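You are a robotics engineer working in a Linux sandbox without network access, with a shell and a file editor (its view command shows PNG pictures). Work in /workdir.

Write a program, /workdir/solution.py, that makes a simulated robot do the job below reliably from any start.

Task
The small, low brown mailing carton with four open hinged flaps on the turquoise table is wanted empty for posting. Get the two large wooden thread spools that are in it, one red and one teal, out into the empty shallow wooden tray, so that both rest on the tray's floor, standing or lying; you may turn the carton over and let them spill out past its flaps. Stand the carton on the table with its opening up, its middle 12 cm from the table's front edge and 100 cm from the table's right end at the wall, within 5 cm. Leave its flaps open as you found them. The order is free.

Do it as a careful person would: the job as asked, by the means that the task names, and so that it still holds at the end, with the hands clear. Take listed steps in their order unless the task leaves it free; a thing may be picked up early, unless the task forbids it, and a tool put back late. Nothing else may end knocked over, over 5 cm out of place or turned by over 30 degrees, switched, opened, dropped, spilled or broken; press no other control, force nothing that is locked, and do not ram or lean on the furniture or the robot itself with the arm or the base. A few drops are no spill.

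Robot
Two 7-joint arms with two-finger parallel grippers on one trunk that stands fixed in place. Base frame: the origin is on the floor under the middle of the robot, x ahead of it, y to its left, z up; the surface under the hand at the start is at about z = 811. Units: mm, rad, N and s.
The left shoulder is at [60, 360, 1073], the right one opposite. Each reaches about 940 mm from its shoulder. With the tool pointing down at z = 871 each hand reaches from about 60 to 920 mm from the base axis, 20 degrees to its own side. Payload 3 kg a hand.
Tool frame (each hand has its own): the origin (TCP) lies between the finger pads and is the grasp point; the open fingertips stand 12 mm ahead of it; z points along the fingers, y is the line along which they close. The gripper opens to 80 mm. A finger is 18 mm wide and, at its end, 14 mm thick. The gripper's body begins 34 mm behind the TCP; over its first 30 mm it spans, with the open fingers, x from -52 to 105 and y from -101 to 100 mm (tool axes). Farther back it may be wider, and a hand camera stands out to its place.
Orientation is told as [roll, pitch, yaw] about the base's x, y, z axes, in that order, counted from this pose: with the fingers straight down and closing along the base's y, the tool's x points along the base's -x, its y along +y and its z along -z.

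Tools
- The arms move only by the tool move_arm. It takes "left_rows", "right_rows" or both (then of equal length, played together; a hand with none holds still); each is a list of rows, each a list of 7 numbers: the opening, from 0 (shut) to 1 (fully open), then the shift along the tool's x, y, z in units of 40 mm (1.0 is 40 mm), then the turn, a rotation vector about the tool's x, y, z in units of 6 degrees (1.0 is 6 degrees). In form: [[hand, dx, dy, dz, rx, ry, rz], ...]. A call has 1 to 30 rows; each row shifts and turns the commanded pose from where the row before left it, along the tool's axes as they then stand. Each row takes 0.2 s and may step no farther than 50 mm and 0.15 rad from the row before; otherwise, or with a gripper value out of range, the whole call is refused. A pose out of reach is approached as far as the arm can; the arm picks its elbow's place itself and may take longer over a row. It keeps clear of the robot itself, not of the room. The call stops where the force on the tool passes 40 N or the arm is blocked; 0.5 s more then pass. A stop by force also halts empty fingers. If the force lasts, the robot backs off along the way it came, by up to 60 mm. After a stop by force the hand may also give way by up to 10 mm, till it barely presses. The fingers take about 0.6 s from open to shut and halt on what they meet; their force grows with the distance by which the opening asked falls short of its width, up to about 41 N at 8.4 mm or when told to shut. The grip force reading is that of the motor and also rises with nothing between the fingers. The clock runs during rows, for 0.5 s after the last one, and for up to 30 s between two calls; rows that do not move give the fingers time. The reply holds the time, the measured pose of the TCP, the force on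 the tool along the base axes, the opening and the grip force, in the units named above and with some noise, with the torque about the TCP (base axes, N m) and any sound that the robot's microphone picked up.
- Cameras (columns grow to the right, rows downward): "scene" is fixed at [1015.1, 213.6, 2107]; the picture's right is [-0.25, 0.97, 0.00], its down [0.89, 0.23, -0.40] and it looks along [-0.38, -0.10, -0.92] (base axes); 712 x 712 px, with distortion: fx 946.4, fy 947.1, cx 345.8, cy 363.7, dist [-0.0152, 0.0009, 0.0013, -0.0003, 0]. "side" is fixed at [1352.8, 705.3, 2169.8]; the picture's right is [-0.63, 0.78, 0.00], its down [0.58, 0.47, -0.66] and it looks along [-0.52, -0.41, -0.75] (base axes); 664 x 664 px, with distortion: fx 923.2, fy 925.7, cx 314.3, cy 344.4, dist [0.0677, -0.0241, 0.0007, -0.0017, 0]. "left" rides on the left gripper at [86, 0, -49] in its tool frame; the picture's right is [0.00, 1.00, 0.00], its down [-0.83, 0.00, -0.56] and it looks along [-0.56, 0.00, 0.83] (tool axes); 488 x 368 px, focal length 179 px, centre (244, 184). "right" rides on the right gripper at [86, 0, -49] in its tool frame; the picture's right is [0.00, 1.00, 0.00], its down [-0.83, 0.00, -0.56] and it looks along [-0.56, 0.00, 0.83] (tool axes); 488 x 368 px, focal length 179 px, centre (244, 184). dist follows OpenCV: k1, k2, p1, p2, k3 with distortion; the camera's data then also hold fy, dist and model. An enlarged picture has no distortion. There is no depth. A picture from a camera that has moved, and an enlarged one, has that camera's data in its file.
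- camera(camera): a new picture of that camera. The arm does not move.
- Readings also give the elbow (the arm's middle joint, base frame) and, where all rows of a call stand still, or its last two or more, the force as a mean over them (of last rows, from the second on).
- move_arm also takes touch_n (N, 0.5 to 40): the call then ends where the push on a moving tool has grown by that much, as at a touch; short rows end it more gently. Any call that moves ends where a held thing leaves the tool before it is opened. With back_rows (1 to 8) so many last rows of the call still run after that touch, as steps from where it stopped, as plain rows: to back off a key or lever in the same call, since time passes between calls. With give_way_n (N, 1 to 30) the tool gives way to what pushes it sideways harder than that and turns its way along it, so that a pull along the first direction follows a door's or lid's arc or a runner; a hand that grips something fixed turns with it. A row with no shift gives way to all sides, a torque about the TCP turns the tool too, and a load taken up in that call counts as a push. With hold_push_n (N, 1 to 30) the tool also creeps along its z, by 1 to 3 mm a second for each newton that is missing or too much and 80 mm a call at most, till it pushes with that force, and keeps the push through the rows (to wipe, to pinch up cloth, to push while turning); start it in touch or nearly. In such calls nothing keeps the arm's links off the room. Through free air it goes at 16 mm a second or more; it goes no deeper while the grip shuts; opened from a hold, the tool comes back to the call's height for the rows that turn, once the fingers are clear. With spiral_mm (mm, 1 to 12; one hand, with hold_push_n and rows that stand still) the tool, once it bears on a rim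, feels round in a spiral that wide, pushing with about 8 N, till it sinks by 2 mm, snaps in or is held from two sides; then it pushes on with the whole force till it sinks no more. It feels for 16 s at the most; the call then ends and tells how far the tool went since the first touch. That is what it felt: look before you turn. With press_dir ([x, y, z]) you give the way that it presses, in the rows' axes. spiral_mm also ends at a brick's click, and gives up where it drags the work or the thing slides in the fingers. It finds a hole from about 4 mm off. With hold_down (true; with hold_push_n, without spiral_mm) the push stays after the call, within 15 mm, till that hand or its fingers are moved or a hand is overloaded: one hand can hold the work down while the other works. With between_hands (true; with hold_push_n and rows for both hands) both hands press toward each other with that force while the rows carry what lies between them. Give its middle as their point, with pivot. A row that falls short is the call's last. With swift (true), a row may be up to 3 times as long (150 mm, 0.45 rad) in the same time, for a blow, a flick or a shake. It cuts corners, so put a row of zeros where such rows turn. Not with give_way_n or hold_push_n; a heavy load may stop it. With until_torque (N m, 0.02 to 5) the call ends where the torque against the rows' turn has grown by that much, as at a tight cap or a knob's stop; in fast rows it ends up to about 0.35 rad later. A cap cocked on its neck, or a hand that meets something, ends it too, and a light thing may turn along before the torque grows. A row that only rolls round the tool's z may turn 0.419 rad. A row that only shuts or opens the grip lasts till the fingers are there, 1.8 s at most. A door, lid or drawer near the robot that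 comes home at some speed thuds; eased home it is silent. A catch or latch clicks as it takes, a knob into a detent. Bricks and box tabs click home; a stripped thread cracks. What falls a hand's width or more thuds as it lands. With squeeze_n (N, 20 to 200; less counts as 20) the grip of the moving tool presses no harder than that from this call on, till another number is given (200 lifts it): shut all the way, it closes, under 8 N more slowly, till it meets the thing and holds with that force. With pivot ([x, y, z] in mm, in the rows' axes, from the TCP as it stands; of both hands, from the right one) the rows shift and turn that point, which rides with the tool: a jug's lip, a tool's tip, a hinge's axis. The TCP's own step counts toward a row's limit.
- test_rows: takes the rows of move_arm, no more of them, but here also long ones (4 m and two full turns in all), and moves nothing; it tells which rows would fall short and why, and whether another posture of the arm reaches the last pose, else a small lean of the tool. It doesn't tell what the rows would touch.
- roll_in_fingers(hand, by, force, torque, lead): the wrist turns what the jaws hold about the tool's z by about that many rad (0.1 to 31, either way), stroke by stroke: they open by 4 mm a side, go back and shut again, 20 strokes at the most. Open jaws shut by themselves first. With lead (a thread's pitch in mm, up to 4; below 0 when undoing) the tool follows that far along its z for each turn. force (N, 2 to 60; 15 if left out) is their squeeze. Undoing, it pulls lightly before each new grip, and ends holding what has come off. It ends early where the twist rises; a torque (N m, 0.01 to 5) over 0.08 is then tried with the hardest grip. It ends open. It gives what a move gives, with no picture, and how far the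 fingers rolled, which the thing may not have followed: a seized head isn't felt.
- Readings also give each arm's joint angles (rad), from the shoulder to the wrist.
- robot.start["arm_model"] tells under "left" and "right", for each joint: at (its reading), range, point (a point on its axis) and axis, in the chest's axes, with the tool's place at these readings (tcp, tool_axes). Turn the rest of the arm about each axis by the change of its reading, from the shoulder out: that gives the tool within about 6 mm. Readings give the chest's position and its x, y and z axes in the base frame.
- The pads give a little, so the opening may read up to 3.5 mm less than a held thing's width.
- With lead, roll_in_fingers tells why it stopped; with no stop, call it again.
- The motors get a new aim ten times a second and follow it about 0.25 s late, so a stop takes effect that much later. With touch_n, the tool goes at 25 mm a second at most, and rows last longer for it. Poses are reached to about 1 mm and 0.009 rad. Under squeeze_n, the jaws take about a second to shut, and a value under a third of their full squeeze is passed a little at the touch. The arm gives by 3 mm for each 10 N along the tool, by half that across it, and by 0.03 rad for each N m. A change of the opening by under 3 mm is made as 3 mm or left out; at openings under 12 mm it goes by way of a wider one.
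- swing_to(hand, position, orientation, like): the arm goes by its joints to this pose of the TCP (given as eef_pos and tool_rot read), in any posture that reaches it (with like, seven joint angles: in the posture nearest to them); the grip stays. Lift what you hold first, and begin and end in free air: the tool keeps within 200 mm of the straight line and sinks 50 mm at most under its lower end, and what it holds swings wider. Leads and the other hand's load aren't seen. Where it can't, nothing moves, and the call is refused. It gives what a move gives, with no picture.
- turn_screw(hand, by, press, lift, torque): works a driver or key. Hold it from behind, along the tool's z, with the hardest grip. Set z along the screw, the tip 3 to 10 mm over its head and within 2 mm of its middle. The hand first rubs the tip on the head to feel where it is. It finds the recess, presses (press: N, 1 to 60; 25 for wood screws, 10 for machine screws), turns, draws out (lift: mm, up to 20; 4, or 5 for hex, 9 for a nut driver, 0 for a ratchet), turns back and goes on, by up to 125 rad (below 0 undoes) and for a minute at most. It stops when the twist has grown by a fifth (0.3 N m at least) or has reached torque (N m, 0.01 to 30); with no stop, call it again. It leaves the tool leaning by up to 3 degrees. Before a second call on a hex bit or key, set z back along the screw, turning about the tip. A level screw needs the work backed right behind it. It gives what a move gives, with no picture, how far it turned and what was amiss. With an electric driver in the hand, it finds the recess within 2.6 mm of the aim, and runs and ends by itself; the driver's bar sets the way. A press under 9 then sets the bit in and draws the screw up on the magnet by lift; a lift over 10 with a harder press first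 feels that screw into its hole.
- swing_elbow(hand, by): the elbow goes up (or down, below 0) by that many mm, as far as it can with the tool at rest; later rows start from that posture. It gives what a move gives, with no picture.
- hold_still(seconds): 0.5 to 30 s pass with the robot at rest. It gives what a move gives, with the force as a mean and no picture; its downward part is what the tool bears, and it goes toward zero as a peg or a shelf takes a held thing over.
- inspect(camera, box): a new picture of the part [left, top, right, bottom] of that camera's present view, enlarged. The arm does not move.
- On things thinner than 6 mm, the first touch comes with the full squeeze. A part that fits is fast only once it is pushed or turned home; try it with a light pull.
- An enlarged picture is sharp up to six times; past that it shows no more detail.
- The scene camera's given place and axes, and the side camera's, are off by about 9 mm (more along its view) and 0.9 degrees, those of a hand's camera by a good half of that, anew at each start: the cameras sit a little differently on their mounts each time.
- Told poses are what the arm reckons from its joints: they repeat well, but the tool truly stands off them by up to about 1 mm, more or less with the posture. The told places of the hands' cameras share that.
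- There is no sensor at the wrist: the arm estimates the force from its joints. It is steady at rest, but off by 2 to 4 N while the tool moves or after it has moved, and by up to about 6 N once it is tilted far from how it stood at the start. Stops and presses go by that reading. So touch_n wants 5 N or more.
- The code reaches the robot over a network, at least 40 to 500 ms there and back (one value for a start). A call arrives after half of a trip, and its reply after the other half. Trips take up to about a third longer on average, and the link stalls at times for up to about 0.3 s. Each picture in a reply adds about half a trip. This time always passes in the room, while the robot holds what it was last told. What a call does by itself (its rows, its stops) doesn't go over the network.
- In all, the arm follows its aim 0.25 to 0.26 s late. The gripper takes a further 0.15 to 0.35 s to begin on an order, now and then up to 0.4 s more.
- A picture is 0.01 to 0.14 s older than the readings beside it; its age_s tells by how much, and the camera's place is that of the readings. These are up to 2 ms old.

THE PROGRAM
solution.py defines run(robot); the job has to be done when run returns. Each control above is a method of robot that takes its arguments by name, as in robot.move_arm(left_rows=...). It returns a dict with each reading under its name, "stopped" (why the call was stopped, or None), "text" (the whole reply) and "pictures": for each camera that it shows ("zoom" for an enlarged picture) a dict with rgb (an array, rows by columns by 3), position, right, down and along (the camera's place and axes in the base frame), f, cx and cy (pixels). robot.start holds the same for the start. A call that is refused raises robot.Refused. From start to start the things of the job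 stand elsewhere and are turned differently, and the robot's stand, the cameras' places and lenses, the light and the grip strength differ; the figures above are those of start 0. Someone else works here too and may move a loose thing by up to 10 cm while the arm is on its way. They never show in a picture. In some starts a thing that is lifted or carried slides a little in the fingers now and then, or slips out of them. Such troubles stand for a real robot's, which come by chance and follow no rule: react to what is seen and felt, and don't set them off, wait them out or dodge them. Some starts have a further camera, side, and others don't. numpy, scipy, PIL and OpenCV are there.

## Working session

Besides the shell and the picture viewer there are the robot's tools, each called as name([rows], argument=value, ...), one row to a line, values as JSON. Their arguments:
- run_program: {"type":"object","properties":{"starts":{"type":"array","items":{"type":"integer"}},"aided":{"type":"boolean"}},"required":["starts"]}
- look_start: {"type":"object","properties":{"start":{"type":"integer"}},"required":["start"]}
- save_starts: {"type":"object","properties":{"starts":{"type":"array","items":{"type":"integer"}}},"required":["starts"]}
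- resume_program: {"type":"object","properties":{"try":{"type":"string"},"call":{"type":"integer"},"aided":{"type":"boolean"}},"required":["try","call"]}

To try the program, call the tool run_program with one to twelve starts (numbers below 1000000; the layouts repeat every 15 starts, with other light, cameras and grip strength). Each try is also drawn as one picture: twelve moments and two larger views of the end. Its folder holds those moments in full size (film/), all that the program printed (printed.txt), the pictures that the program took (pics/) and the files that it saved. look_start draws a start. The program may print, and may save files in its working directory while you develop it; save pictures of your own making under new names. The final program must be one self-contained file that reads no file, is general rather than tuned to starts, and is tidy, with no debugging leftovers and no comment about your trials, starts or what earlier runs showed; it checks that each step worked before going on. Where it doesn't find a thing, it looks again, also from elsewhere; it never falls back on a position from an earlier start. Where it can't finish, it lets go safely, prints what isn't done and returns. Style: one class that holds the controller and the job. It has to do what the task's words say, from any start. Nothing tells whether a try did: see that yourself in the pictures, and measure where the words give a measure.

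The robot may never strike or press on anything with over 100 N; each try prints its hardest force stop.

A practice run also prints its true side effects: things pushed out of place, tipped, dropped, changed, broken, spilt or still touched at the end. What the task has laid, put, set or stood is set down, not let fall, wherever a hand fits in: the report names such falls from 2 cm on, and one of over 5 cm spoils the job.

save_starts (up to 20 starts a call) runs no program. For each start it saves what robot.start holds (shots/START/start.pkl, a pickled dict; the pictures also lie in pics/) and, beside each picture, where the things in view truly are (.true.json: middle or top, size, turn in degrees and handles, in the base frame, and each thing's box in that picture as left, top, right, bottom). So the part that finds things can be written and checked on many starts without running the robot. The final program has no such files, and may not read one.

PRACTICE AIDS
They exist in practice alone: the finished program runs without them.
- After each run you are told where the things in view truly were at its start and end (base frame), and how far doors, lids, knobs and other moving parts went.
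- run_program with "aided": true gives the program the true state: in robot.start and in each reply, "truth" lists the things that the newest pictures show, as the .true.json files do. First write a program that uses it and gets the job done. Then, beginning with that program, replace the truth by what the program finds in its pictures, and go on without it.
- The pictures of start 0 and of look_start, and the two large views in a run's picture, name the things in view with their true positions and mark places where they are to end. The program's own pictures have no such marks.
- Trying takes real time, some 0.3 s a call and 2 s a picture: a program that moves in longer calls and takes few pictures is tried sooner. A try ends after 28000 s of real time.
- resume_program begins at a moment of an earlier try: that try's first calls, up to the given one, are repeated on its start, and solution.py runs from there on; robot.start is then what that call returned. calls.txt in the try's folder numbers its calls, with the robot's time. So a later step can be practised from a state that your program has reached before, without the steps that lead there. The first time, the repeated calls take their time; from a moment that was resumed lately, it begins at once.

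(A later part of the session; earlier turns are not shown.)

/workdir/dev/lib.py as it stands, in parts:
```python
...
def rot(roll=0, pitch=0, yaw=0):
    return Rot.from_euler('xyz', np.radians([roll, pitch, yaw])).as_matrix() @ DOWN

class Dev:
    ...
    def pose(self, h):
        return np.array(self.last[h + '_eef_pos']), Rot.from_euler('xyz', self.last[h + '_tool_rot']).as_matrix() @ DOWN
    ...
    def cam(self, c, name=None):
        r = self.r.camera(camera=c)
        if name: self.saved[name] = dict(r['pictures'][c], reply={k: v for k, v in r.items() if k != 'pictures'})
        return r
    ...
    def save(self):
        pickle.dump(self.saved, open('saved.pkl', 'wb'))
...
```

```bash
cd /workdir; ls -R runs/003_start0; cat runs/003_start0/calls.txt; cut -c1-420 runs/003_start0/printed.txt
```

```text
runs/003_start0:
calls.txt
film
film.png
pics
printed.txt
saved.pkl
solution.py

runs/003_start0/film:
00_0s.png
01_0s.png
02_5s.png
03_5s.png
04_5s.png
05_5s.png
06_10s.png
07_10s.png
08_10s.png
09_10s.png
10_11s.png
11_11s.png

runs/003_start0/pics:
000_left.json
000_left.png
000_right.json
000_right.png
000_scene.json
000_scene.png
000_side.json
000_side.png
003_left.json
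003_left.png
004_zoom.json
004_zoom.png
007_zoom.json
007_zoom.png
008_zoom.json
008_zoom.png
009_zoom.json
009_zoom.png
1 1.1 s move_arm
2 4.5 s move_arm
3 4.9 s camera
4 5.4 s inspect
5 8.9 s move_arm
6 9.3 s inspect
7 9.8 s inspect
8 10.4 s inspect
9 11.0 s test_rows
<class 'list'>
right go [ 520 -130 1200] -> [ 519.6 -130.2 1199.9] ang err 0.16 F [1.1, 1.2, 1.7] w 80.0 stopped None t 1.1 []
clock: 1.1
left_eef_pos: [592.9, 270.6, 1155.4]
left_tool_rot: [0.0, 0.0, 0.0]
left_contact_force: [-0.4, -0.5, 0.1]
left_torque: [0.0, -0.06, -0.03]
left_width: 80.0
left_grasp_force: 0.0
left_joint angles: [0.073, -0.068, 0.091, 1.93, 0.005, 1.279, 0.161]
left_elbow: [120.1, 347.9, 1394.0]
right_eef_pos: [519.6, -130.2, 1199.9]
right_tool_rot: [0.0, 0.002, -0.002]
right_contact_force: [1.1, 1.2, 1.7]
right_torque: [-0.18, -0.06, -0.21]
right_width: 80.0
right_grasp_force: 0.1
right_joint angles: [0.291, -0.154, 0.159, 1.911, 0.026, 1.384, 0.445]
right_elbow: [87.0, -338.1, 1397.9]
right joints allow a turn about the tool's z of: [1.571, -4.014]
chest position: [-0.3, 0.1, 1073.0]
chest axes: [[1.0, 0.0, 0.0001], [0.0, 1.0, 0.0001], [-0.0001, -0.0001, 1.0]]
dict_keys(['stopped', 'text', 'clock', 'left_eef_pos', 'left_tool_rot', 'left_contact_force', 'left_torque', 'left_width', 'left_grasp_force', 'left_joint angles', 'left_elbow', 'right_eef_pos', 'right_tool_rot', 'right_contact_force', 'right_torque', 'right_width', 'right_grasp_force', 'right_joint angles', 'right_elbow', "right joints allow a turn about the tool's z of", 'chest position', 'chest axes', 'truth', 'pi
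left go [ 500.   141.3 1283.9] -> [ 499.8  141.8 1283.9] ang err 0.21 F [-3.0, -1.5, -0.4] w 80.0 stopped None t 4.5 []
taken
2.83 times; it has an f, cx and cy of its own
{'position': array([ 500. ,  231. , 1239.5]), 'right': array([ 1.    , -0.0025, -0.0022]), 'down': array([0.0022, 0.0047, 1.    ]), 'along': array([-0.0025, -1.    ,  0.0047]), 'f': 507.3, 'cx': 227.0, 'cy': 209.5, 'age_s': 0.038, 'rgb': (368, 488, 3)}
right go [ 520 -130 1200] -> [ 520.  -130.  1199.8] ang err 0.36 F [-1.5, -0.1, 1.8] w 80.0 stopped None t 8.9 []
{'position': array([ 520.1, -215.6, 1248.5]), 'right': array([-1.e+00, -6.e-04, -3.e-03]), 'down': array([-0.0021,  0.8284,  0.5603]), 'along': array([ 0.0021,  0.5603, -0.8284]), 'f': 179.2, 'cx': 244.0, 'cy': 184.0, 'age_s': 0.038, 'rgb': (368, 488, 3)}
{'position': array([ 520.1, -215.6, 1248.5]), 'right': array([-1.0e+00, -5.0e-04, -2.9e-03]), 'down': array([-0.002 ,  0.8284,  0.5602]), 'along': array([ 0.0021,  0.5603, -0.8284]), 'f': 303.6, 'cx': 244.0, 'cy': 56.2, 'age_s': 0.016, 'rgb': (368, 488, 3)}
{'stopped': None, 'text': 'every row is in reach', 'every row is in reach': '', 'truth': [{'name': 'large wooden thread spool', 'centre': [630.0, 87.0, 843.0], 'size': [38.0, 36.0, 56.0], 'yaw': -91.0, 'tilt': 0, 'foot_top_z': [815.0, 871.0]}, {'name': 'wool tray', 'top': [615.0, -220.0, 816.0], 'size': [266.0, 206.0], 'yaw': -90.0}, {'name': 'large wooden thread spool', 'centre': [574.0, 88.0, 843.0], 'size': [38.0,
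```

```bash
cd /workdir; python3 - <<'E'
import cv2, numpy as np
ims=[cv2.resize(cv2.imread(f'runs/003_start0/pics/{n}.png'),None,fx=1.6,fy=1.6,interpolation=cv2.INTER_CUBIC) for n in ['004_zoom','007_zoom','008_zoom','009_zoom']]
cv2.imwrite('view/t.png',np.vstack([np.hstack(ims[:2]),np.hstack(ims[2:])]))
E
```

```text
(no output)
```

View /workdir/view/t.png

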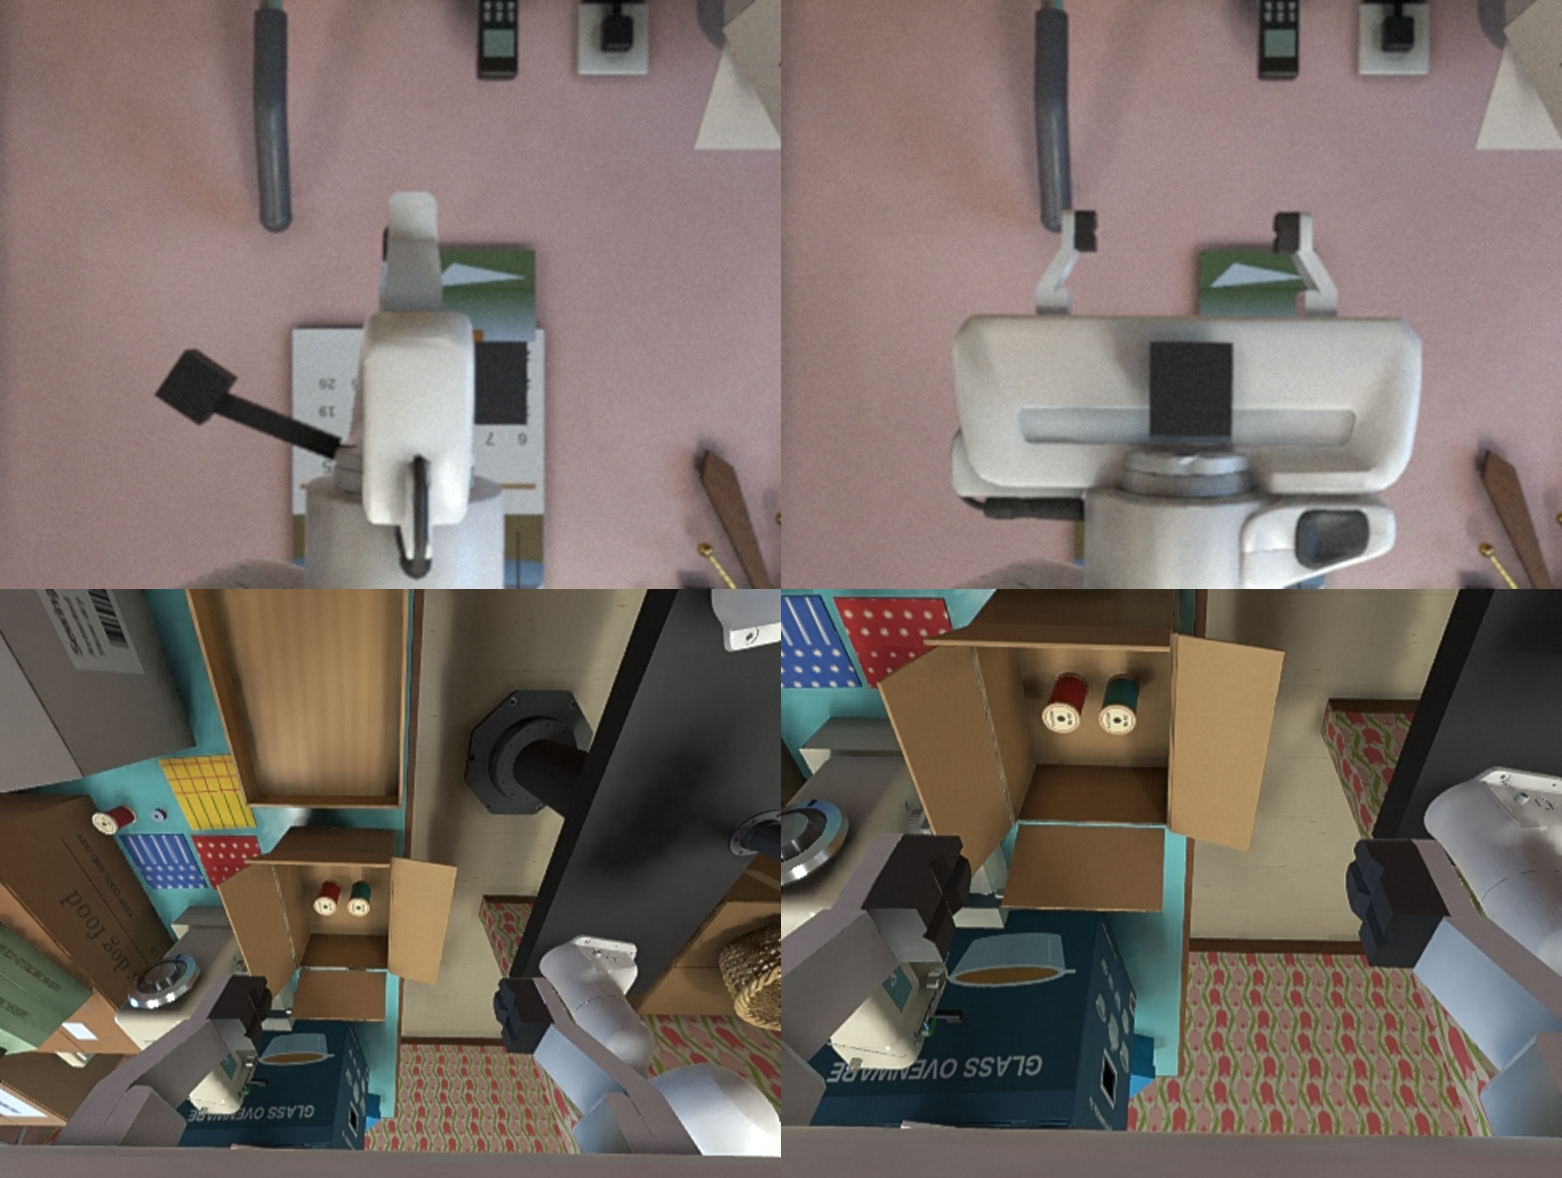

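```bash
cd /workdir; cat > dev/e2.py <<'E'
def things(r, name):
    return [t for t in r['truth'] if t['name'] == name]

def state(r):
    out = {}
    sp = things(r, 'large wooden thread spool')
    for i, t in enumerate(sp): out['spool%d' % i] = t['centre'] + [t['tilt']]
    for t in things(r, 'mailing carton'): out['carton'] = t['centre'] + [t['yaw'], t['tilt']]
    for t in things(r, 'wool tray'):
        if 'top' in t: out['tray'] = t['top'] + [t['yaw']]
    out['flaps'] = [t['now'] for n in ('front', 'back', 'left', 'right') for t in things(r, 'mailing carton %s flap' % n)]
    return out

class D2(Dev):
    prev = {}
    def log(self):
        s = state(self.last)
        ch = {k: v for k, v in s.items() if k not in self.prev or len(v) != len(self.prev[k]) or np.abs(np.array(v) - self.prev[k]).max() > 0.9}
        if ch: print('      CH', ch)
        self.prev = dict(self.prev, **ch)
        for l in self.last['text'].split('\n'):
            if not l.startswith(('left', 'right', 'chest', 'clock')): print('      TXT', l)
    def go(self, *a, **k):
        r = super().go(*a, **k); self.log(); return r
    def jaw(self, *a, **k):
        super().jaw(*a, **k); self.log()

def frame(xdir, tilt):
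    x = np.array([xdir[0], xdir[1], 0.0]); z = np.array([0, 0, -1.0]); y = np.cross(z, x)
    return np.column_stack([x, y, z]) @ Rot.from_euler('y', tilt, degrees=True).as_matrix()

def run(robot):
    d = D2(robot)
    d.log()
    def carton():
        c = things(d.last, 'mailing carton')[0]
        a = np.radians(c['yaw'])
        return np.array(c['centre']), np.array([np.sin(a), -np.cos(a), 0])
    c, f = carton()
    h = 'left' if f[1] > 0.5 else 'right'
    o = 'right' if h == 'left' else 'left'
    d.go(o, [380, 520 if o == 'left' else -520, 1200], rot())
    for k in range(2):
        def pick():
            c, f = carton()
            sp = [np.array(t['centre']) for t in things(d.last, 'large wooden thread spool')]
            sp = [s for s in sp if np.linalg.norm((s - c)[:2]) < 130]
            s = max(sp, key=lambda s: (s - c) @ f)
            near = (s - c) @ f > 0
            R = frame(f, 15 if near else -3)
            return np.array([s[0], s[1], 860 if near else 868]) + (0 if near else 2 * f), R
        p, R = pick()
        d.go(h, [p[0], p[1], 1100], R)
        p, R = pick()
        d.go(h, [p[0], p[1], 1000], R)
        p, R = pick()
        d.go(h, [p[0], p[1], 910], R, step=25)
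        p2, R = pick()
        if np.linalg.norm(p2 - p) > 4:
            d.go(h, [p[0], p[1], 1020], R); p = p2
            d.go(h, [p[0], p[1], 1020], R)
            d.go(h, [p[0], p[1], 910], R, step=25)
        d.go(h, p, R, touch_n=8)
        d.jaw(h, 0)
        d.cam(h, 'held%d' % k)
        dz = p[2] - 815
        d.go(h, [p[0], p[1], 1005 + dz], R, step=25)
        tr = np.array([t for t in things(d.last, 'wool tray') if 'top' in t][0]['top'])
        q = tr + [-30 + 60 * k, 40 if h == 'left' else -30, 0]
        d.go(h, [q[0], q[1], 1005 + dz], R, step=25)
        tr = np.array([t for t in things(d.last, 'wool tray') if 'top' in t][0]['top'])
        q = tr + [-30 + 60 * k, 40 if h == 'left' else -30, 0]
        d.go(h, [q[0], q[1], 816 + dz + 15], R, step=25)
        d.go(h, [q[0], q[1], 816 + dz - 3], R, touch_n=6)
        d.jaw(h, 80)
        d.go(h, [q[0], q[1], 1060], R)
    # slide
    tb = np.array(things(d.last, 'turquoise table top')[0]['top'])
    goal = tb + [-230, 300, 0]
    def flap():
        c, f = carton()
        s = np.cross([0, 0, 1.0], f)
        opts = [(-f, 85, 909), (s, 120, 904), (-s, 120, 904)]
        n, r, z = max(opts, key=lambda o: o[0] @ [-1, -0.8, 0])
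        up = n * np.sin(np.radians(20)) + np.array([0, 0, np.cos(np.radians(20))])
        p = np.array([c[0], c[1], z]) + n * r + up * 66
        zt = -up; x = np.cross([0, 0, 1.0], n)
        Rc = d.pose(h)[1]
        if x @ Rc[:, 0] + 0.5 * x @ [-1, -0.3 if h == 'right' else 0.3, 0] < 0: x = -x
        return p, np.column_stack([x, np.cross(zt, x), zt]), up
    p, R, up = flap()
    d.go(h, p + up * 100, R)
    d.jaw(h, 50)
    p, R, up = flap()
    d.go(h, p + up * 45, R)
    p, R, up = flap()
    d.go(h, p, R, touch_n=8)
    d.jaw(h, 0)
    d.cam(h, 'flap')
    c, f = carton()
    if abs(f[1]) > 0.7: goal[0] -= 5
    sh = goal - c; sh[2] = 0
    d.go(h, d.pose(h)[0] + sh, R, step=12)
    d.jaw(h, 50)
    d.go(h, d.pose(h)[0] + up * 100, R)
    print('goal', goal, state(d.last))
    d.save()
E
cat dev/lib.py dev/e2.py > solution.py
```

```text
(no output)
```

run_program(starts=[0,1,5], aided=true)

```text
start 0: the program ran to its end; ended at 69 s after 34 calls; force stops 0; side effects: none; picture: runs/004_start0/film.png
truly, at the start (base frame, mm): large wooden thread spool middle [630.0, 87.0, 843.0], turned -91.0 degrees; wool tray top [615.0, -220.0, 816.0], turned -90.0 degrees; large wooden thread spool middle [574.0, 88.0, 843.0], turned -91.0 degrees; mailing carton middle [602.0, 88.0, 859.0], turned -91.0 degrees; turquoise table top top [840.0, -50.0, 811.0], turned -90.0 degrees; mailing carton left flap middle [605.0, 222.0, 943.0], turned to 110.0 degrees (shut 0.0, open 170.0); cream sewing machine pattern dial middle [779.0, 192.0, 991.0], turned to 0.0 degrees (shut 0.0, open 90.0); small plastic thread spool middle [840.0, 275.0, 1072.0], turned -11.0 degrees; mailing carton right flap middle [599.0, -47.0, 943.0], turned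 to 110.0 degrees (shut 0.0, open 170.0); cream sewing machine start button middle [795.0, 432.0, 1011.0], slid to -0.0 (shut 0.0, open 4.0); mailing carton back flap middle [702.0, 86.0, 948.0], turned to 110.0 degrees (shut 0.0, open 170.0); cream sewing machine stitch length dial middle [779.0, 192.0, 916.0], turned to 90.0 degrees (shut 0.0, open 180.0); mailing carton front flap middle [476.0, 90.0, 919.0], turned to 165.2 degrees (shut 0.0, open 170.0); cream sewing machine handwheel middle [840.0, 130.0, 991.0], turned to 0.0 degrees (shut 0.0, open 360.0); cream sewing machine foot lifter middle [798.0, 465.0, 986.0], turned to 0.0 degrees (shut 0.0, open 55.0); cream sewing machine middle [840.0, 310.0, 935.0], turned -90.0 degrees
truly, at the end (base frame, mm): large wooden thread spool middle [648.0, -249.0, 844.0], turned -91.0 degrees; wool tray top [615.0, -220.0, 816.0], turned -90.0 degrees; large wooden thread spool middle [585.0, -249.0, 844.0], turned -91.0 degrees; mailing carton middle [609.0, 251.0, 859.0], turned -91.0 degrees; turquoise table top top [840.0, -50.0, 811.0], turned -90.0 degrees; mailing carton right flap middle [607.0, 116.0, 943.0], turned to 109.8 degrees (shut 0.0, open 170.0); cream sewing machine pattern dial middle [779.0, 192.0, 991.0], turned to 0.0 degrees (shut 0.0, open 90.0); mailing carton back flap middle [709.0, 249.0, 948.0], turned to 110.0 degrees (shut 0.0, open 170.0); cream sewing machine handwheel middle [840.0, 130.0, 991.0], turned to 0.0 degrees (shut 0.0, open 360.0); cream sewing machine stitch length dial middle [779.0, 192.0, 916.0], turned to 90.0 degrees (shut 0.0, open 180.0); mailing carton front flap middle [484.0, 253.0, 919.0], turned to 165.3 degrees (shut 0.0, open 170.0); cream sewing machine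 power switch middle [751.0, 165.0, 837.0], turned to -0.0 degrees (shut 0.0, open 40.0); small plastic thread spool middle [840.0, 275.0, 1072.0], turned -11.0 degrees; quilt block middle [800.0, 40.0, 813.0], turned -90.0 degrees; mailing carton left flap middle [612.0, 385.0, 943.0], turned to 110.0 degrees (shut 0.0, open 170.0); cream sewing machine middle [840.0, 310.0, 935.0], turned -90.0 degrees
truly, parts that move: mailing carton left flap turns from 0 (shut) to 170 (open) degrees: 110 at the start, 110 to 110 on the way, 110 at the end; cream sewing machine pattern dial turns from 0 (shut) to 90 (open) degrees: 0 at the start, 0 to 0 on the way, 0 at the end; mailing carton right flap turns from 0 (shut) to 170 (open) degrees: 110 at the start, 109.7 to 110 on the way, 109.8 at the end; cream sewing machine start button slides from 0 (shut) to 4 (open) mm: -0 at the start, -0 to -0 on the way, -0 at the end; mailing carton back flap turns from 0 (shut) to 170 (open) degrees: 110 at the start, 110 to 110 on the way, 110 at the end; cream sewing machine stitch length dial turns from 0 (shut) to 180 (open) degrees: 90 at the start, 90 to 90 on the way, 90 at the end; mailing carton front flap turns from 0 (shut) to 170 (open) degrees: 165.2 at the start, 165.2 to 165.3 on the way, 165.3 at the end; cream sewing machine handwheel turns from 0 (shut) to 360 (open) degrees: 0 at the start, 0 to 0 on the way, 0 at the end
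r 0.33 F [-2.8, 0.7, 1.5] w 80.0 stopped None t 33.2 []
right go [628.  87. 868.] -> [627.2  86.6 867.7] ang err 0.15 F [-0.6, 1.9, 0.4] w 80.0 stopped None t 35.7 []
right jaw 0 -> 36.9 41.0 F [-0.5, 1.0, 2.3] None
right go [ 628.   87. 1058.] -> [ 628.8   86.1 1058. ] ang err 0.15 F [-1.8, 1.5, -1.4] w 36.9 stopped None t 40.4 []
      CH {'spool0': [632.0, 87.0, 1033.0, 0]}
right go [ 645. -250. 1058.] -> [ 646.3 -250.1 1056.3] ang err 0.41 F [-1.4, 1.9, -0.2] w 36.9 stopped None t 44.1 []
      CH {'spool0': [649.0, -250.0, 1031.0, 0], 'flaps': [110.0, 110.0]}
right go [ 645. -250.  884.] -> [ 643.8 -250.3  883.8] ang err 0.48 F [-1.2, 1.9, 0.0] w 36.9 stopped None t 46.4 []
      CH {'spool0': [647.0, -250.0, 859.0, 0]}
right go [ 645. -250.  866.] -> [ 645.7 -250.   869.5] ang err 0.28 F [-1.8, 2.3, 3.0] w 36.9 stopped stopped in row 1 (right hand): the force on the tool changed by as much as was asked; the commanded pose now lies on the row's line, as far along as the tool got t 48.2 []
      CH {'spool0': [649.0, -250.0, 844.0, 0]}
      TXT stopped in row 1 (right hand): the force on the tool changed by as much as was asked; the commanded pose now lies on the row's line, as far along as the tool got
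right jaw 80 -> 80.0 0.1 F [-1.3, 2.9, 3.5] None
      CH {'spool0': [648.0, -249.0, 844.0, 0]}
right go [ 645. -250. 1060.] -> [ 644.2 -251.1 1059.2] ang err 0.41 F [-1.9, 1.9, -2.9] w 80.0 stopped None t 52.5 []
right go [ 598.9  -88.7 1060. ] -> [ 598.6  -89.3 1060.1] ang err 0.42 F [-2.3, 2.1, 0.1] w 80.0 stopped None t 54.4 []
      CH {'flaps': [165.2, 110.0, 110.0, 110.0]}
right jaw 50 -> 50.0 0.1 F [-1.9, 1.7, 1.1] None
right go [ 599.2  -69.9 1008.3] -> [ 599.2  -69.6 1008.9] ang err 0.25 F [-2.4, 3.4, 1.4] w 50.0 stopped None t 57.1 []
right go [599.5 -54.6 966. ] -> [599.2 -54.8 965.3] ang err 0.25 F [-4.7, 3.0, -0.5] w 50.0 stopped None t 59.8 []
right jaw 0 -> 3.2 40.7 F [-2.0, 3.2, -1.0] None
right go [607.3 106.9 965.5] -> [607.4 107.7 965.8] ang err 0.29 F [-3.7, -0.1, 2.4] w 3.2 stopped None t 66.0 []
      CH {'carton': [609.0, 251.0, 859.0, -91.0, 0]}
right jaw 50 -> 49.4 0.0 F [-4.5, 0.7, -0.3] None
right go [ 606.6   73.6 1058.1] -> [ 607.3   73.  1058.3] ang err 0.18 F [-3.4, 3.1, -0.1] w 49.4 stopped None t 68.9 []
goal [610. 250. 811.] {'spool0': [648.0, -249.0, 844.0, 0], 'spool1': [585.0, -249.0, 844.0, 0], 'carton': [609.0, 251.0, 859.0, -91.0, 0], 'tray': [615.0, -220.0, 816.0, -90.0], 'flaps': [165.3, 110.0, 110.0, 109.8]}

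start 1: the program ran to its end; ended at 71 s after 34 calls; force stops 0; side effects: none; picture: runs/004_start1/film.png
truly, at the start (base frame, mm): large wooden thread spool middle [605.0, 31.0, 843.0], turned -2.0 degrees; wool tray top [615.0, -270.0, 816.0], turned -90.0 degrees; large wooden thread spool middle [603.0, -25.0, 843.0], turned -2.0 degrees; mailing carton middle [604.0, 3.0, 859.0], turned -2.0 degrees; turquoise table top top [840.0, -100.0, 811.0], turned -90.0 degrees; mailing carton back flap middle [607.0, 103.0, 948.0], turned to 110.0 degrees (shut 0.0, open 170.0); white carton front flap middle [825.0, -346.0, 1042.0], turned to 62.0 degrees (shut 0.0, open 170.0); mailing carton front flap middle [600.0, -123.0, 919.0], turned to 165.2 degrees (shut 0.0, open 170.0); mailing carton left flap middle [470.0, 7.0, 943.0], turned to 110.0 degrees (shut 0.0, open 170.0); cream sewing machine pattern dial middle [779.0, 142.0, 991.0], turned to 0.0 degrees (shut 0.0, open 90.0); mailing carton right flap middle [738.0, -1.0, 943.0], turned to 110.0 degrees (shut 0.0, open 170.0); wool tray middle [615.0, -270.0, 836.0], turned -90.0 degrees; small plastic thread spool middle [840.0, 225.0, 1072.0], turned -11.0 degrees; white carton left flap middle [915.0, -257.0, 984.0], turned to -0.0 degrees (shut 0.0, open 170.0); cream sewing machine stitch length dial middle [779.0, 142.0, 916.0], turned to 90.0 degrees (shut 0.0, open 180.0); cream sewing machine handwheel middle [840.0, 80.0, 991.0], turned to 0.0 degrees (shut 0.0, open 360.0)
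truly, at the end (base frame, mm): large wooden thread spool middle [646.0, -298.0, 844.0], turned -1.0 degrees; wool tray top [615.0, -270.0, 816.0], turned -90.0 degrees; large wooden thread spool middle [572.0, -299.0, 844.0], turned -2.0 degrees; mailing carton middle [606.0, 199.0, 859.0], turned -2.0 degrees; turquoise table top top [840.0, -100.0, 811.0], turned -90.0 degrees; mailing carton left flap middle [471.0, 205.0, 943.0], turned to 110.5 degrees (shut 0.0, open 170.0); mailing carton back flap middle [610.0, 298.0, 948.0], turned to 110.0 degrees (shut 0.0, open 170.0); mailing carton front flap middle [601.0, 73.0, 919.0], turned to 165.4 degrees (shut 0.0, open 170.0); mailing carton right flap middle [740.0, 193.0, 943.0], turned to 110.0 degrees (shut 0.0, open 170.0); cream sewing machine pattern dial middle [779.0, 142.0, 991.0], turned to 0.0 degrees (shut 0.0, open 90.0); ovenware carton front flap middle [709.0, 626.0, 1079.0], turned to -0.0 degrees (shut 0.0, open 170.0); cream sewing machine stitch length dial middle [779.0, 142.0, 916.0], turned to 90.0 degrees (shut 0.0, open 180.0); cream sewing machine power switch middle [751.0, 115.0, 837.0], turned to -0.0 degrees (shut 0.0, open 40.0); quilting magazine middle [758.0, 603.0, 1083.0], turned -20.0 degrees; cream sewing machine start button middle [795.0, 382.0, 1011.0], slid to -0.0 (shut 0.0, open 4.0); small plastic thread spool middle [840.0, 225.0, 1072.0], turned -11.0 degrees
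truly, parts that move: mailing carton back flap turns from 0 (shut) to 170 (open) degrees: 110 at the start, 110 to 110 on the way, 110 at the end; white carton front flap turns from 0 (shut) to 170 (open) degrees: 62 at the start, 62 to 62 on the way, 62 at the end; mailing carton front flap turns from 0 (shut) to 170 (open) degrees: 165.2 at the start, 165.2 to 165.4 on the way, 165.4 at the end; mailing carton left flap turns from 0 (shut) to 170 (open) degrees: 110 at the start, 109.6 to 110.5 on the way, 110.5 at the end; cream sewing machine pattern dial turns from 0 (shut) to 90 (open) degrees: 0 at the start, 0 to 0 on the way, 0 at the end; mailing carton right flap turns from 0 (shut) to 170 (open) degrees: 110 at the start, 110 to 110 on the way, 110 at the end; white carton left flap turns from 0 (shut) to 170 (open) degrees: -0 at the start, -0 to -0 on the way, -0 at the end; cream sewing machine stitch length dial turns from 0 (shut) to 180 (open) degrees: 90 at the start, 90 to 90 on the way, 90 at the end
right go [604.9  29.  868. ] -> [605.1  28.8 868.3] ang err 0.18 F [0.7, 1.7, -3.9] w 79.8 stopped None t 35.9 []
right jaw 0 -> 36.8 39.8 F [0.4, 1.9, -3.8] None
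right go [ 604.9   29.  1058. ] -> [ 605.    28.2 1058.2] ang err 0.18 F [-0.4, 0.5, -4.4] w 36.8 stopped None t 40.5 []
      CH {'spool0': [605.0, 30.0, 1033.0, 0]}
right go [ 645. -300. 1058.] -> [ 646.4 -299.2 1056.9] ang err 0.33 F [-0.8, 1.3, -0.6] w 36.8 stopped None t 44.2 []
      CH {'spool0': [646.0, -297.0, 1031.0, 1], 'flaps': [165.3, 110.0]}
right go [ 645. -300.  884.] -> [ 643.6 -299.6  883.9] ang err 0.36 F [-1.5, 1.4, -2.8] w 36.8 stopped None t 46.4 []
      CH {'spool0': [644.0, -298.0, 858.0, 0]}
right go [ 645. -300.  866.] -> [ 645.7 -300.1  869.8] ang err 0.33 F [-1.7, 0.5, -1.4] w 36.8 stopped stopped in row 1 (right hand): the force on the tool changed by as much as was asked; the commanded pose now lies on the row's line, as far along as the tool got t 48.1 []
      CH {'spool0': [646.0, -298.0, 844.0, 0]}
      TXT stopped in row 1 (right hand): the force on the tool changed by as much as was asked; the commanded pose now lies on the row's line, as far along as the tool got
right jaw 80 -> 79.4 0.0 F [-1.8, 0.4, -1.9] None
      CH {'spool1': [572.0, -299.0, 844.0, 0]}
right go [ 645. -300. 1060.] -> [ 644.  -299.4 1059.9] ang err 0.4 F [0.6, 0.6, -2.1] w 79.4 stopped None t 51.8 []
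right go [ 427.3    9.2 1060. ] -> [ 428.1    8.6 1060.7] ang err 0.2 F [-0.1, 0.4, -3.0] w 79.4 stopped None t 54.7 []
      CH {'flaps': [165.3, 110.0, 110.0, 110.0]}
right jaw 50 -> 49.7 0.0 F [1.0, 1.6, -2.6] None
right go [ 446.1    8.5 1008.3] -> [ 445.3    8.8 1008.7] ang err 0.12 F [-1.8, 1.3, -1.9] w 49.7 stopped None t 57.3 []
right go [461.5   8.  966. ] -> [461.7   7.9 965.5] ang err 0.42 F [0.3, 1.4, -3.0] w 49.7 stopped None t 59.9 []
right jaw 0 -> 3.1 40.1 F [0.1, 1.4, -2.9] None
right go [462.7 204.8 965.4] -> [463.7 205.3 966.4] ang err 0.43 F [-2.2, 0.0, -2.8] w 3.1 stopped None t 67.0 []
      CH {'carton': [606.0, 199.0, 860.0, -2.0, 0]}
right jaw 50 -> 50.4 0.1 F [-1.0, 0.1, -2.8] None
      CH {'carton': [606.0, 199.0, 859.0, -2.0, 0]}
right go [ 429.6  206.8 1060.6] -> [ 428.7  206.7 1060.2] ang err 0.23 F [-0.7, 0.2, -2.0] w 50.4 stopped None t 70.9 []
goal [605. 200. 811.] {'spool0': [646.0, -298.0, 844.0, 0], 'spool1': [572.0, -299.0, 844.0, 0], 'carton': [606.0, 199.0, 859.0, -2.0, 0], 'tray': [615.0, -270.0, 816.0, -90.0], 'flaps': [165.4, 110.0, 110.5, 110.0]}

start 5: the program ran to its end; ended at 65 s after 37 calls; force stops 0; side effects: none; picture: runs/004_start5/film.png
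truly, at the start (base frame, mm): large wooden thread spool middle [642.0, 109.0, 843.0], turned 179.0 degrees; wool tray top [665.0, -220.0, 816.0], turned -90.0 degrees; large wooden thread spool middle [644.0, 165.0, 843.0], turned 179.0 degrees; mailing carton middle [643.0, 137.0, 859.0], turned 179.0 degrees; turquoise table top top [890.0, -50.0, 811.0], turned -90.0 degrees; mailing carton right flap middle [509.0, 140.0, 943.0], turned to 110.0 degrees (shut 0.0, open 170.0); mailing carton back flap middle [641.0, 37.0, 948.0], turned to 110.0 degrees (shut 0.0, open 170.0); mailing carton front flap middle [646.0, 263.0, 919.0], turned to 165.2 degrees (shut 0.0, open 170.0); wool tray middle [665.0, -220.0, 836.0], turned -90.0 degrees; white carton front flap middle [875.0, -296.0, 1042.0], turned to 62.0 degrees (shut 0.0, open 170.0); cream sewing machine start button middle [845.0, 432.0, 1011.0], slid to -0.0 (shut 0.0, open 4.0); cream sewing machine pattern dial middle [829.0, 192.0, 991.0], turned to 0.0 degrees (shut 0.0, open 90.0); small plastic thread spool middle [890.0, 275.0, 1072.0], turned -11.0 degrees; cream sewing machine foot lifter middle [848.0, 465.0, 986.0], turned to 0.0 degrees (shut 0.0, open 55.0); mailing carton left flap middle [777.0, 134.0, 943.0], turned to 110.0 degrees (shut 0.0, open 170.0); ovenware carton front flap middle [759.0, 676.0, 1079.0], turned to -0.0 degrees (shut 0.0, open 170.0)
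truly, at the end (base frame, mm): large wooden thread spool middle [657.0, 107.0, 843.0], turned 178.0 degrees; wool tray top [665.0, -220.0, 816.0], turned -90.0 degrees; large wooden thread spool middle [589.0, 118.0, 843.0], turned -175.0 degrees; mailing carton middle [658.0, 135.0, 859.0], turned 178.0 degrees; turquoise table top top [890.0, -50.0, 811.0], turned -90.0 degrees; mailing carton right flap middle [501.0, 140.0, 922.0], turned to 153.2 degrees (shut 0.0, open 170.0); mailing carton front flap middle [662.0, 261.0, 919.0], turned to 166.0 degrees (shut 0.0, open 170.0); mailing carton back flap middle [655.0, 35.0, 948.0], turned to 110.0 degrees (shut 0.0, open 170.0); mailing carton left flap middle [793.0, 131.0, 943.0], turned to 111.1 degrees (shut 0.0, open 170.0); cream sewing machine pattern dial middle [829.0, 192.0, 991.0], turned to 0.0 degrees (shut 0.0, open 90.0); wall calendar middle [619.0, -741.0, 1419.0], turned 180.0 degrees; cream sewing machine power switch middle [801.0, 165.0, 837.0], turned to -0.0 degrees (shut 0.0, open 40.0); cream sewing machine start button middle [845.0, 432.0, 1011.0], slid to -0.0 (shut 0.0, open 4.0); small plastic thread spool middle [890.0, 275.0, 1072.0], turned -11.0 degrees; cream sewing machine bobbin cover middle [823.0, 415.0, 862.0], slid to 0.0 (shut 0.0, open 40.0)
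truly, parts that move: mailing carton right flap turns from 0 (shut) to 170 (open) degrees: 110 at the start, 110 to 153.2 on the way, 153.2 at the end; mailing carton back flap turns from 0 (shut) to 170 (open) degrees: 110 at the start, 110 to 110 on the way, 110 at the end; mailing carton front flap turns from 0 (shut) to 170 (open) degrees: 165.2 at the start, 165.2 to 166 on the way, 166 at the end; white carton front flap turns from 0 (shut) to 170 (open) degrees: 62 at the start, 62 to 62 on the way, 62 at the end; cream sewing machine start button slides from 0 (shut) to 4 (open) mm: -0 at the start, -0 to -0 on the way, -0 at the end; cream sewing machine pattern dial turns from 0 (shut) to 90 (open) degrees: 0 at the start, 0 to 0 on the way, 0 at the end; cream sewing machine foot lifter turns from 0 (shut) to 55 (open) degrees: 0 at the start, 0 to 0 on the way, 0 at the end; mailing carton left flap turns from 0 (shut) to 170 (open) degrees: 110 at the start, 110 to 111.1 on the way, 111.1 at the end
d in row 1 (left hand): the force on the tool changed by as much as was asked; the commanded pose now lies on the row's line, as far along as the tool got t 35.9 []
      CH {'spool0': [636.0, 108.0, 843.0, 0], 'spool1': [568.0, 119.0, 843.0, 0], 'carton': [637.0, 136.0, 859.0, 178.0, 0]}
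      TXT stopped in row 1 (left hand): the force on the tool changed by as much as was asked; the commanded pose now lies on the row's line, as far along as the tool got
left jaw 0 -> 0.0 21.8 F [0.2, -0.5, -0.1] None
      CH {'spool1': [567.0, 119.0, 843.0, 0], 'carton': [636.0, 136.0, 859.0, 178.0, 0], 'flaps': [166.0, 110.0, 111.1, 133.5]}
left go [ 571.  121. 1058.] -> [ 570.9  121.2 1058.2] ang err 0.3 F [-0.4, -0.7, 0.5] w 0.0 stopped None t 39.8 []
left go [ 695. -180. 1058.] -> [ 674.6 -135.8 1056.9] ang err 0.27 F [0.4, 0.0, 0.2] w 0.0 stopped None t 43.2 []
      CH {'flaps': [110.0, 111.1, 133.5]}
left go [ 695. -180.  884.] -> [ 681.3 -150.6  992.6] ang err 0.35 F [-0.2, -0.4, 1.1] w 0.0 stopped None t 44.8 []
      CH {'flaps': [110.0, 111.1]}
left go [ 695. -180.  866.] -> [ 681.7 -155.   970.7] ang err 0.27 F [-0.9, -0.7, 0.5] w 0.0 stopped None t 46.4 []
left jaw 80 -> 80.0 0.0 F [-1.0, -0.7, 0.5] None
left go [ 695. -180. 1060.] -> [ 681.6 -154.7  973. ] ang err 0.3 F [-1.4, -0.9, 1.1] w 80.0 stopped None t 48.8 []
left go [ 459.3  142.2 1060. ] -> [ 459.5  142.2 1059.6] ang err 0.12 F [-0.1, -1.8, 1.2] w 80.0 stopped None t 52.1 []
      CH {'flaps': [166.0, 110.0, 111.1, 133.5]}
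left jaw 50 -> 49.9 0.0 F [-0.2, -1.6, 1.7] None
left go [ 478.1  141.5 1008.3] -> [ 478.2  141.8 1007.7] ang err 0.18 F [-0.5, -1.9, 1.4] w 49.9 stopped None t 54.5 []
left go [493.5 141.  966. ] -> [493.3 140.7 966.7] ang err 0.25 F [0.1, -1.2, 0.3] w 49.9 stopped None t 57.0 []
      CH {'spool0': [657.0, 107.0, 843.0, 0], 'spool1': [589.0, 118.0, 843.0, 0], 'carton': [658.0, 135.0, 859.0, 178.0, 0], 'flaps': [166.0, 110.0, 111.1, 153.2]}
left jaw 0 -> 0.0 20.8 F [-0.1, -1.0, 0.2] None
left go [490.4 255.4 966.7] -> [490.2 255.6 967. ] ang err 0.42 F [-0.1, -1.7, 1.7] w 0.0 stopped None t 61.8 []
left jaw 50 -> 49.8 0.0 F [-0.1, -1.5, 1.6] None
left go [ 456.1  256.9 1061. ] -> [ 456.1  257.7 1060.7] ang err 0.17 F [0.0, -1.6, 0.4] w 49.8 stopped None t 64.6 []
goal [655. 250. 811.] {'spool0': [657.0, 107.0, 843.0, 0], 'spool1': [589.0, 118.0, 843.0, 0], 'carton': [658.0, 135.0, 859.0, 178.0, 0], 'tray': [665.0, -220.0, 816.0, -90.0], 'flaps': [166.0, 110.0, 111.1, 153.2]}
```

```bash
cd /workdir; cut -c1-200 runs/004_start5/printed.txt | grep -v TXT | head -40
```

```text
      CH {'spool0': [642.0, 109.0, 843.0, 0], 'spool1': [644.0, 165.0, 843.0, 0], 'carton': [643.0, 137.0, 859.0, 179.0, 0], 'tray': [665.0, -220.0, 816.0, -90.0], 'flaps': [165.2, 110.0, 110.0, 110.0
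right go [ 380 -520 1200] -> [ 380.2 -519.6 1200.1] ang err 0.0 F [1.5, 0.1, 1.2] w 80.0 stopped None t 3.4 []
left go [ 644.  165. 1100.] -> [ 644.3  164.9 1099.3] ang err 0.35 F [-1.0, 0.2, -0.6] w 80.0 stopped None t 6.5 []
left go [ 644.  165. 1000.] -> [ 643.5  165.1 1000.4] ang err 0.11 F [0.1, -1.6, -0.2] w 80.0 stopped None t 7.8 []
left go [644. 165. 910.] -> [644.5 165.7 909.8] ang err 0.64 F [-0.6, -0.7, -0.6] w 80.0 stopped None t 9.3 []
      CH {'spool1': [618.0, 148.0, 843.0, 0]}
left go [ 644.  165. 1020.] -> [ 643.9  165.2 1020.5] ang err 0.16 F [-0.5, 0.0, -0.6] w 80.0 stopped None t 10.7 []
      CH {'spool1': [574.0, 119.0, 843.0, 0]}
left go [ 618.  148. 1020.] -> [ 618.1  147.9 1019.6] ang err 0.02 F [0.4, 0.5, -0.5] w 80.0 stopped None t 11.6 []
left go [618. 148. 910.] -> [618.2 147.5 910. ] ang err 0.12 F [-0.1, 0.0, 0.7] w 80.0 stopped None t 13.3 []
left go [618. 148. 860.] -> [618.2 148.4 874.5] ang err 0.15 F [-0.3, -1.2, 1.1] w 80.0 stopped stopped in row 2 (left hand): the force on the tool changed by as much as was asked; the commanded pose 
      CH {'spool0': [639.0, 109.0, 843.0, 0], 'spool1': [571.0, 119.0, 843.0, 0], 'carton': [639.0, 137.0, 859.0, 179.0, 0], 'flaps': [165.7, 110.0, 110.7, 120.4]}
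left jaw 0 -> 0.0 18.9 F [0.0, -1.3, 0.9] None
left go [ 618.  148. 1050.] -> [ 617.4  148.6 1049.8] ang err 0.29 F [-0.4, 0.7, -1.2] w 0.0 stopped None t 20.1 []
left go [ 635. -180. 1050.] -> [ 630.9 -119.7 1048.6] ang err 0.29 F [0.8, 1.0, 0.5] w 0.0 stopped None t 23.5 []
      CH {'flaps': [110.0, 110.7, 120.4]}
left go [ 635. -180.  876.] -> [ 631.8 -144.   972.4] ang err 0.45 F [-0.8, -0.1, 1.0] w 0.0 stopped None t 25.2 []
left go [ 635. -180.  858.] -> [ 631.1 -149.9  953.1] ang err 0.53 F [0.2, -0.1, 0.5] w 0.0 stopped None t 26.7 []
left jaw 80 -> 80.0 0.1 F [0.3, -0.1, 0.0] None
left go [ 635. -180. 1060.] -> [ 630.8 -149.4  954.4] ang err 0.55 F [0.5, -0.1, 0.0] w 80.0 stopped None t 29.1 []
left go [ 571.  121. 1100.] -> [ 571.2  120.3 1100.2] ang err 0.23 F [0.2, -1.3, 0.4] w 80.0 stopped None t 31.9 []
      CH {'flaps': [165.7, 110.0, 110.7, 120.4]}
left go [ 571.  121. 1000.] -> [ 571.6  121.5 1000.6] ang err 0.1 F [0.2, -0.6, 0.8] w 80.0 stopped None t 33.2 []
left go [571. 121. 910.] -> [572.3 121.8 913.6] ang err 0.42 F [2.0, -1.4, 8.3] w 79.7 stopped None t 34.7 []
      CH {'spool0': [637.0, 109.0, 844.0, 0], 'spool1': [569.0, 119.0, 843.0, 0], 'carton': [638.0, 137.0, 859.0, 179.0, 0], 'flaps': [165.8, 110.0, 110.7, 131.5]}
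left go [571. 121. 868.] -> [572.2 121.8 913.6] ang err 0.73 F [1.5, -1.3, 2.7] w 79.8 stopped stopped in row 1 (left hand): the force on the tool changed by as much as was asked; the commanded pose n
      CH {'spool0': [636.0, 108.0, 843.0, 0], 'spool1': [568.0, 119.0, 843.0, 0], 'carton': [637.0, 136.0, 859.0, 178.0, 0]}
left jaw 0 -> 0.0 21.8 F [0.2, -0.5, -0.1] None
      CH {'spool1': [567.0, 119.0, 843.0, 0], 'carton': [636.0, 136.0, 859.0, 178.0, 0], 'flaps': [166.0, 110.0, 111.1, 133.5]}
left go [ 571.  121. 1058.] -> [ 570.9  121.2 1058.2] ang err 0.3 F [-0.4, -0.7, 0.5] w 0.0 stopped None t 39.8 []
left go [ 695. -180. 1058.] -> [ 674.6 -135.8 1056.9] ang err 0.27 F [0.4, 0.0, 0.2] w 0.0 stopped None t 43.2 []
      CH {'flaps': [110.0, 111.1, 133.5]}
left go [ 695. -180.  884.] -> [ 681.3 -150.6  992.6] ang err 0.35 F [-0.2, -0.4, 1.1] w 0.0 stopped None t 44.8 []
      CH {'flaps': [110.0, 111.1]}
left go [ 695. -180.  866.] -> [ 681.7 -155.   970.7] ang err 0.27 F [-0.9, -0.7, 0.5] w 0.0 stopped None t 46.4 []
left jaw 80 -> 80.0 0.0 F [-1.0, -0.7, 0.5] None
left go [ 695. -180. 1060.] -> [ 681.6 -154.7  973. ] ang err 0.3 F [-1.4, -0.9, 1.1] w 80.0 stopped None t 48.8 []
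left go [ 459.3  142.2 1060. ] -> [ 459.5  142.2 1059.6] ang err 0.12 F [-0.1, -1.8, 1.2] w 80.0 stopped None t 52.1 []
      CH {'flaps': [166.0, 110.0, 111.1, 133.5]}
left jaw 50 -> 49.9 0.0 F [-0.2, -1.6, 1.7] None
```

View /workdir/runs/004_start5/film.png

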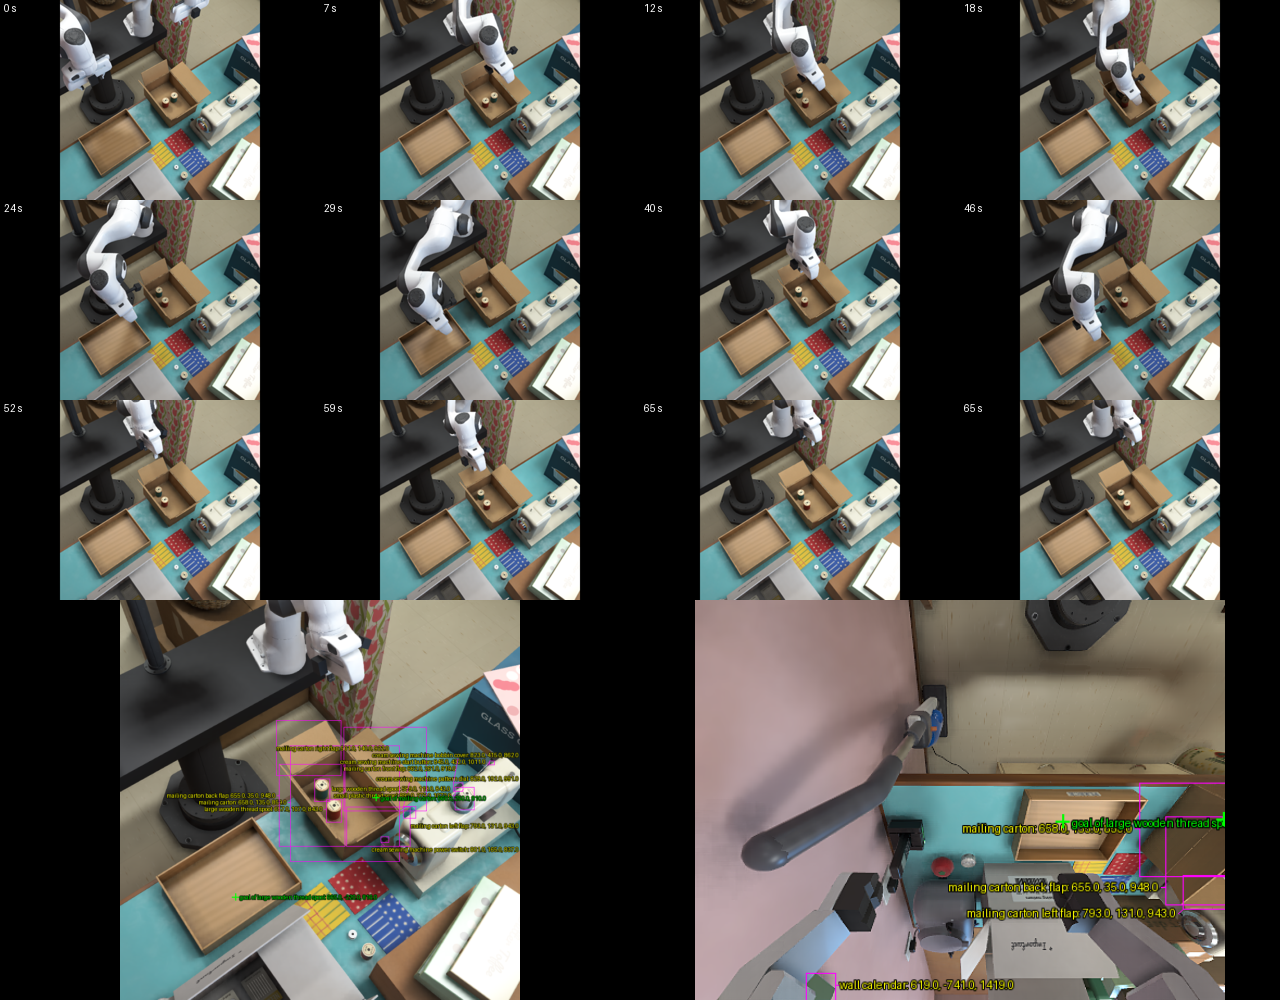

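```bash
cd /workdir; python3 - <<'E'
s=open('dev/e2.py').read()
head=s[:s.index('def run(robot)')]
open('dev/lib2.py','w').write(head+'''
import builtins
_log = open('log.txt', 'w')
def print(*a):
    builtins.print(*a, file=_log); _log.flush()
''')
E
cat > dev/e3.py <<'E'
def run(robot):
    d = D2(robot); d.log()
    h = 'left'
    d.go('right', [380, -520, 1200], rot())
    c = things(d.last, 'mailing carton')[0]; a = np.radians(c['yaw']); f = np.array([np.sin(a), -np.cos(a), 0]); c = np.array(c['centre'])
    n = np.cross(f, [0, 0, 1.0]); n = n * np.sign(n[1])
    up = n * np.sin(np.radians(20)) + np.array([0, 0, np.cos(np.radians(20))])
    hinge = np.array([c[0], c[1], 904]) + n * 120
    p = hinge + up * 62
    x = f; R = np.column_stack([x, np.cross(-up, x), -up])
    d.go(h, p + up * 100, R); d.jaw(h, 50); d.go(h, p, R); d.jaw(h, 0)
    r = robot.hold_still(seconds=1.5); print('F0', r['left_contact_force'], r['left_torque'])
    for z in (20, 50, 100, 150, 200, 260):
        d.go(h, p + [0, 0, z], R, step=12)
    r = robot.hold_still(seconds=1.5); print('F1', r['left_contact_force'], r['left_torque'])
    hinge = hinge + [0, 0, 260]
    for ang in (15, 30, 45, 60, 75, 90, 100, 75, 60, 45, 30, 15, 0):
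        Q = Rot.from_euler('x', ang, degrees=True).as_matrix()
        print('ANG', ang)
        d.go(h, hinge + Q @ (up * 62), Q @ R, step=12, turn=0.06)
E
cat dev/lib.py dev/lib2.py dev/e3.py > solution.py
```

```text
(no output)
```

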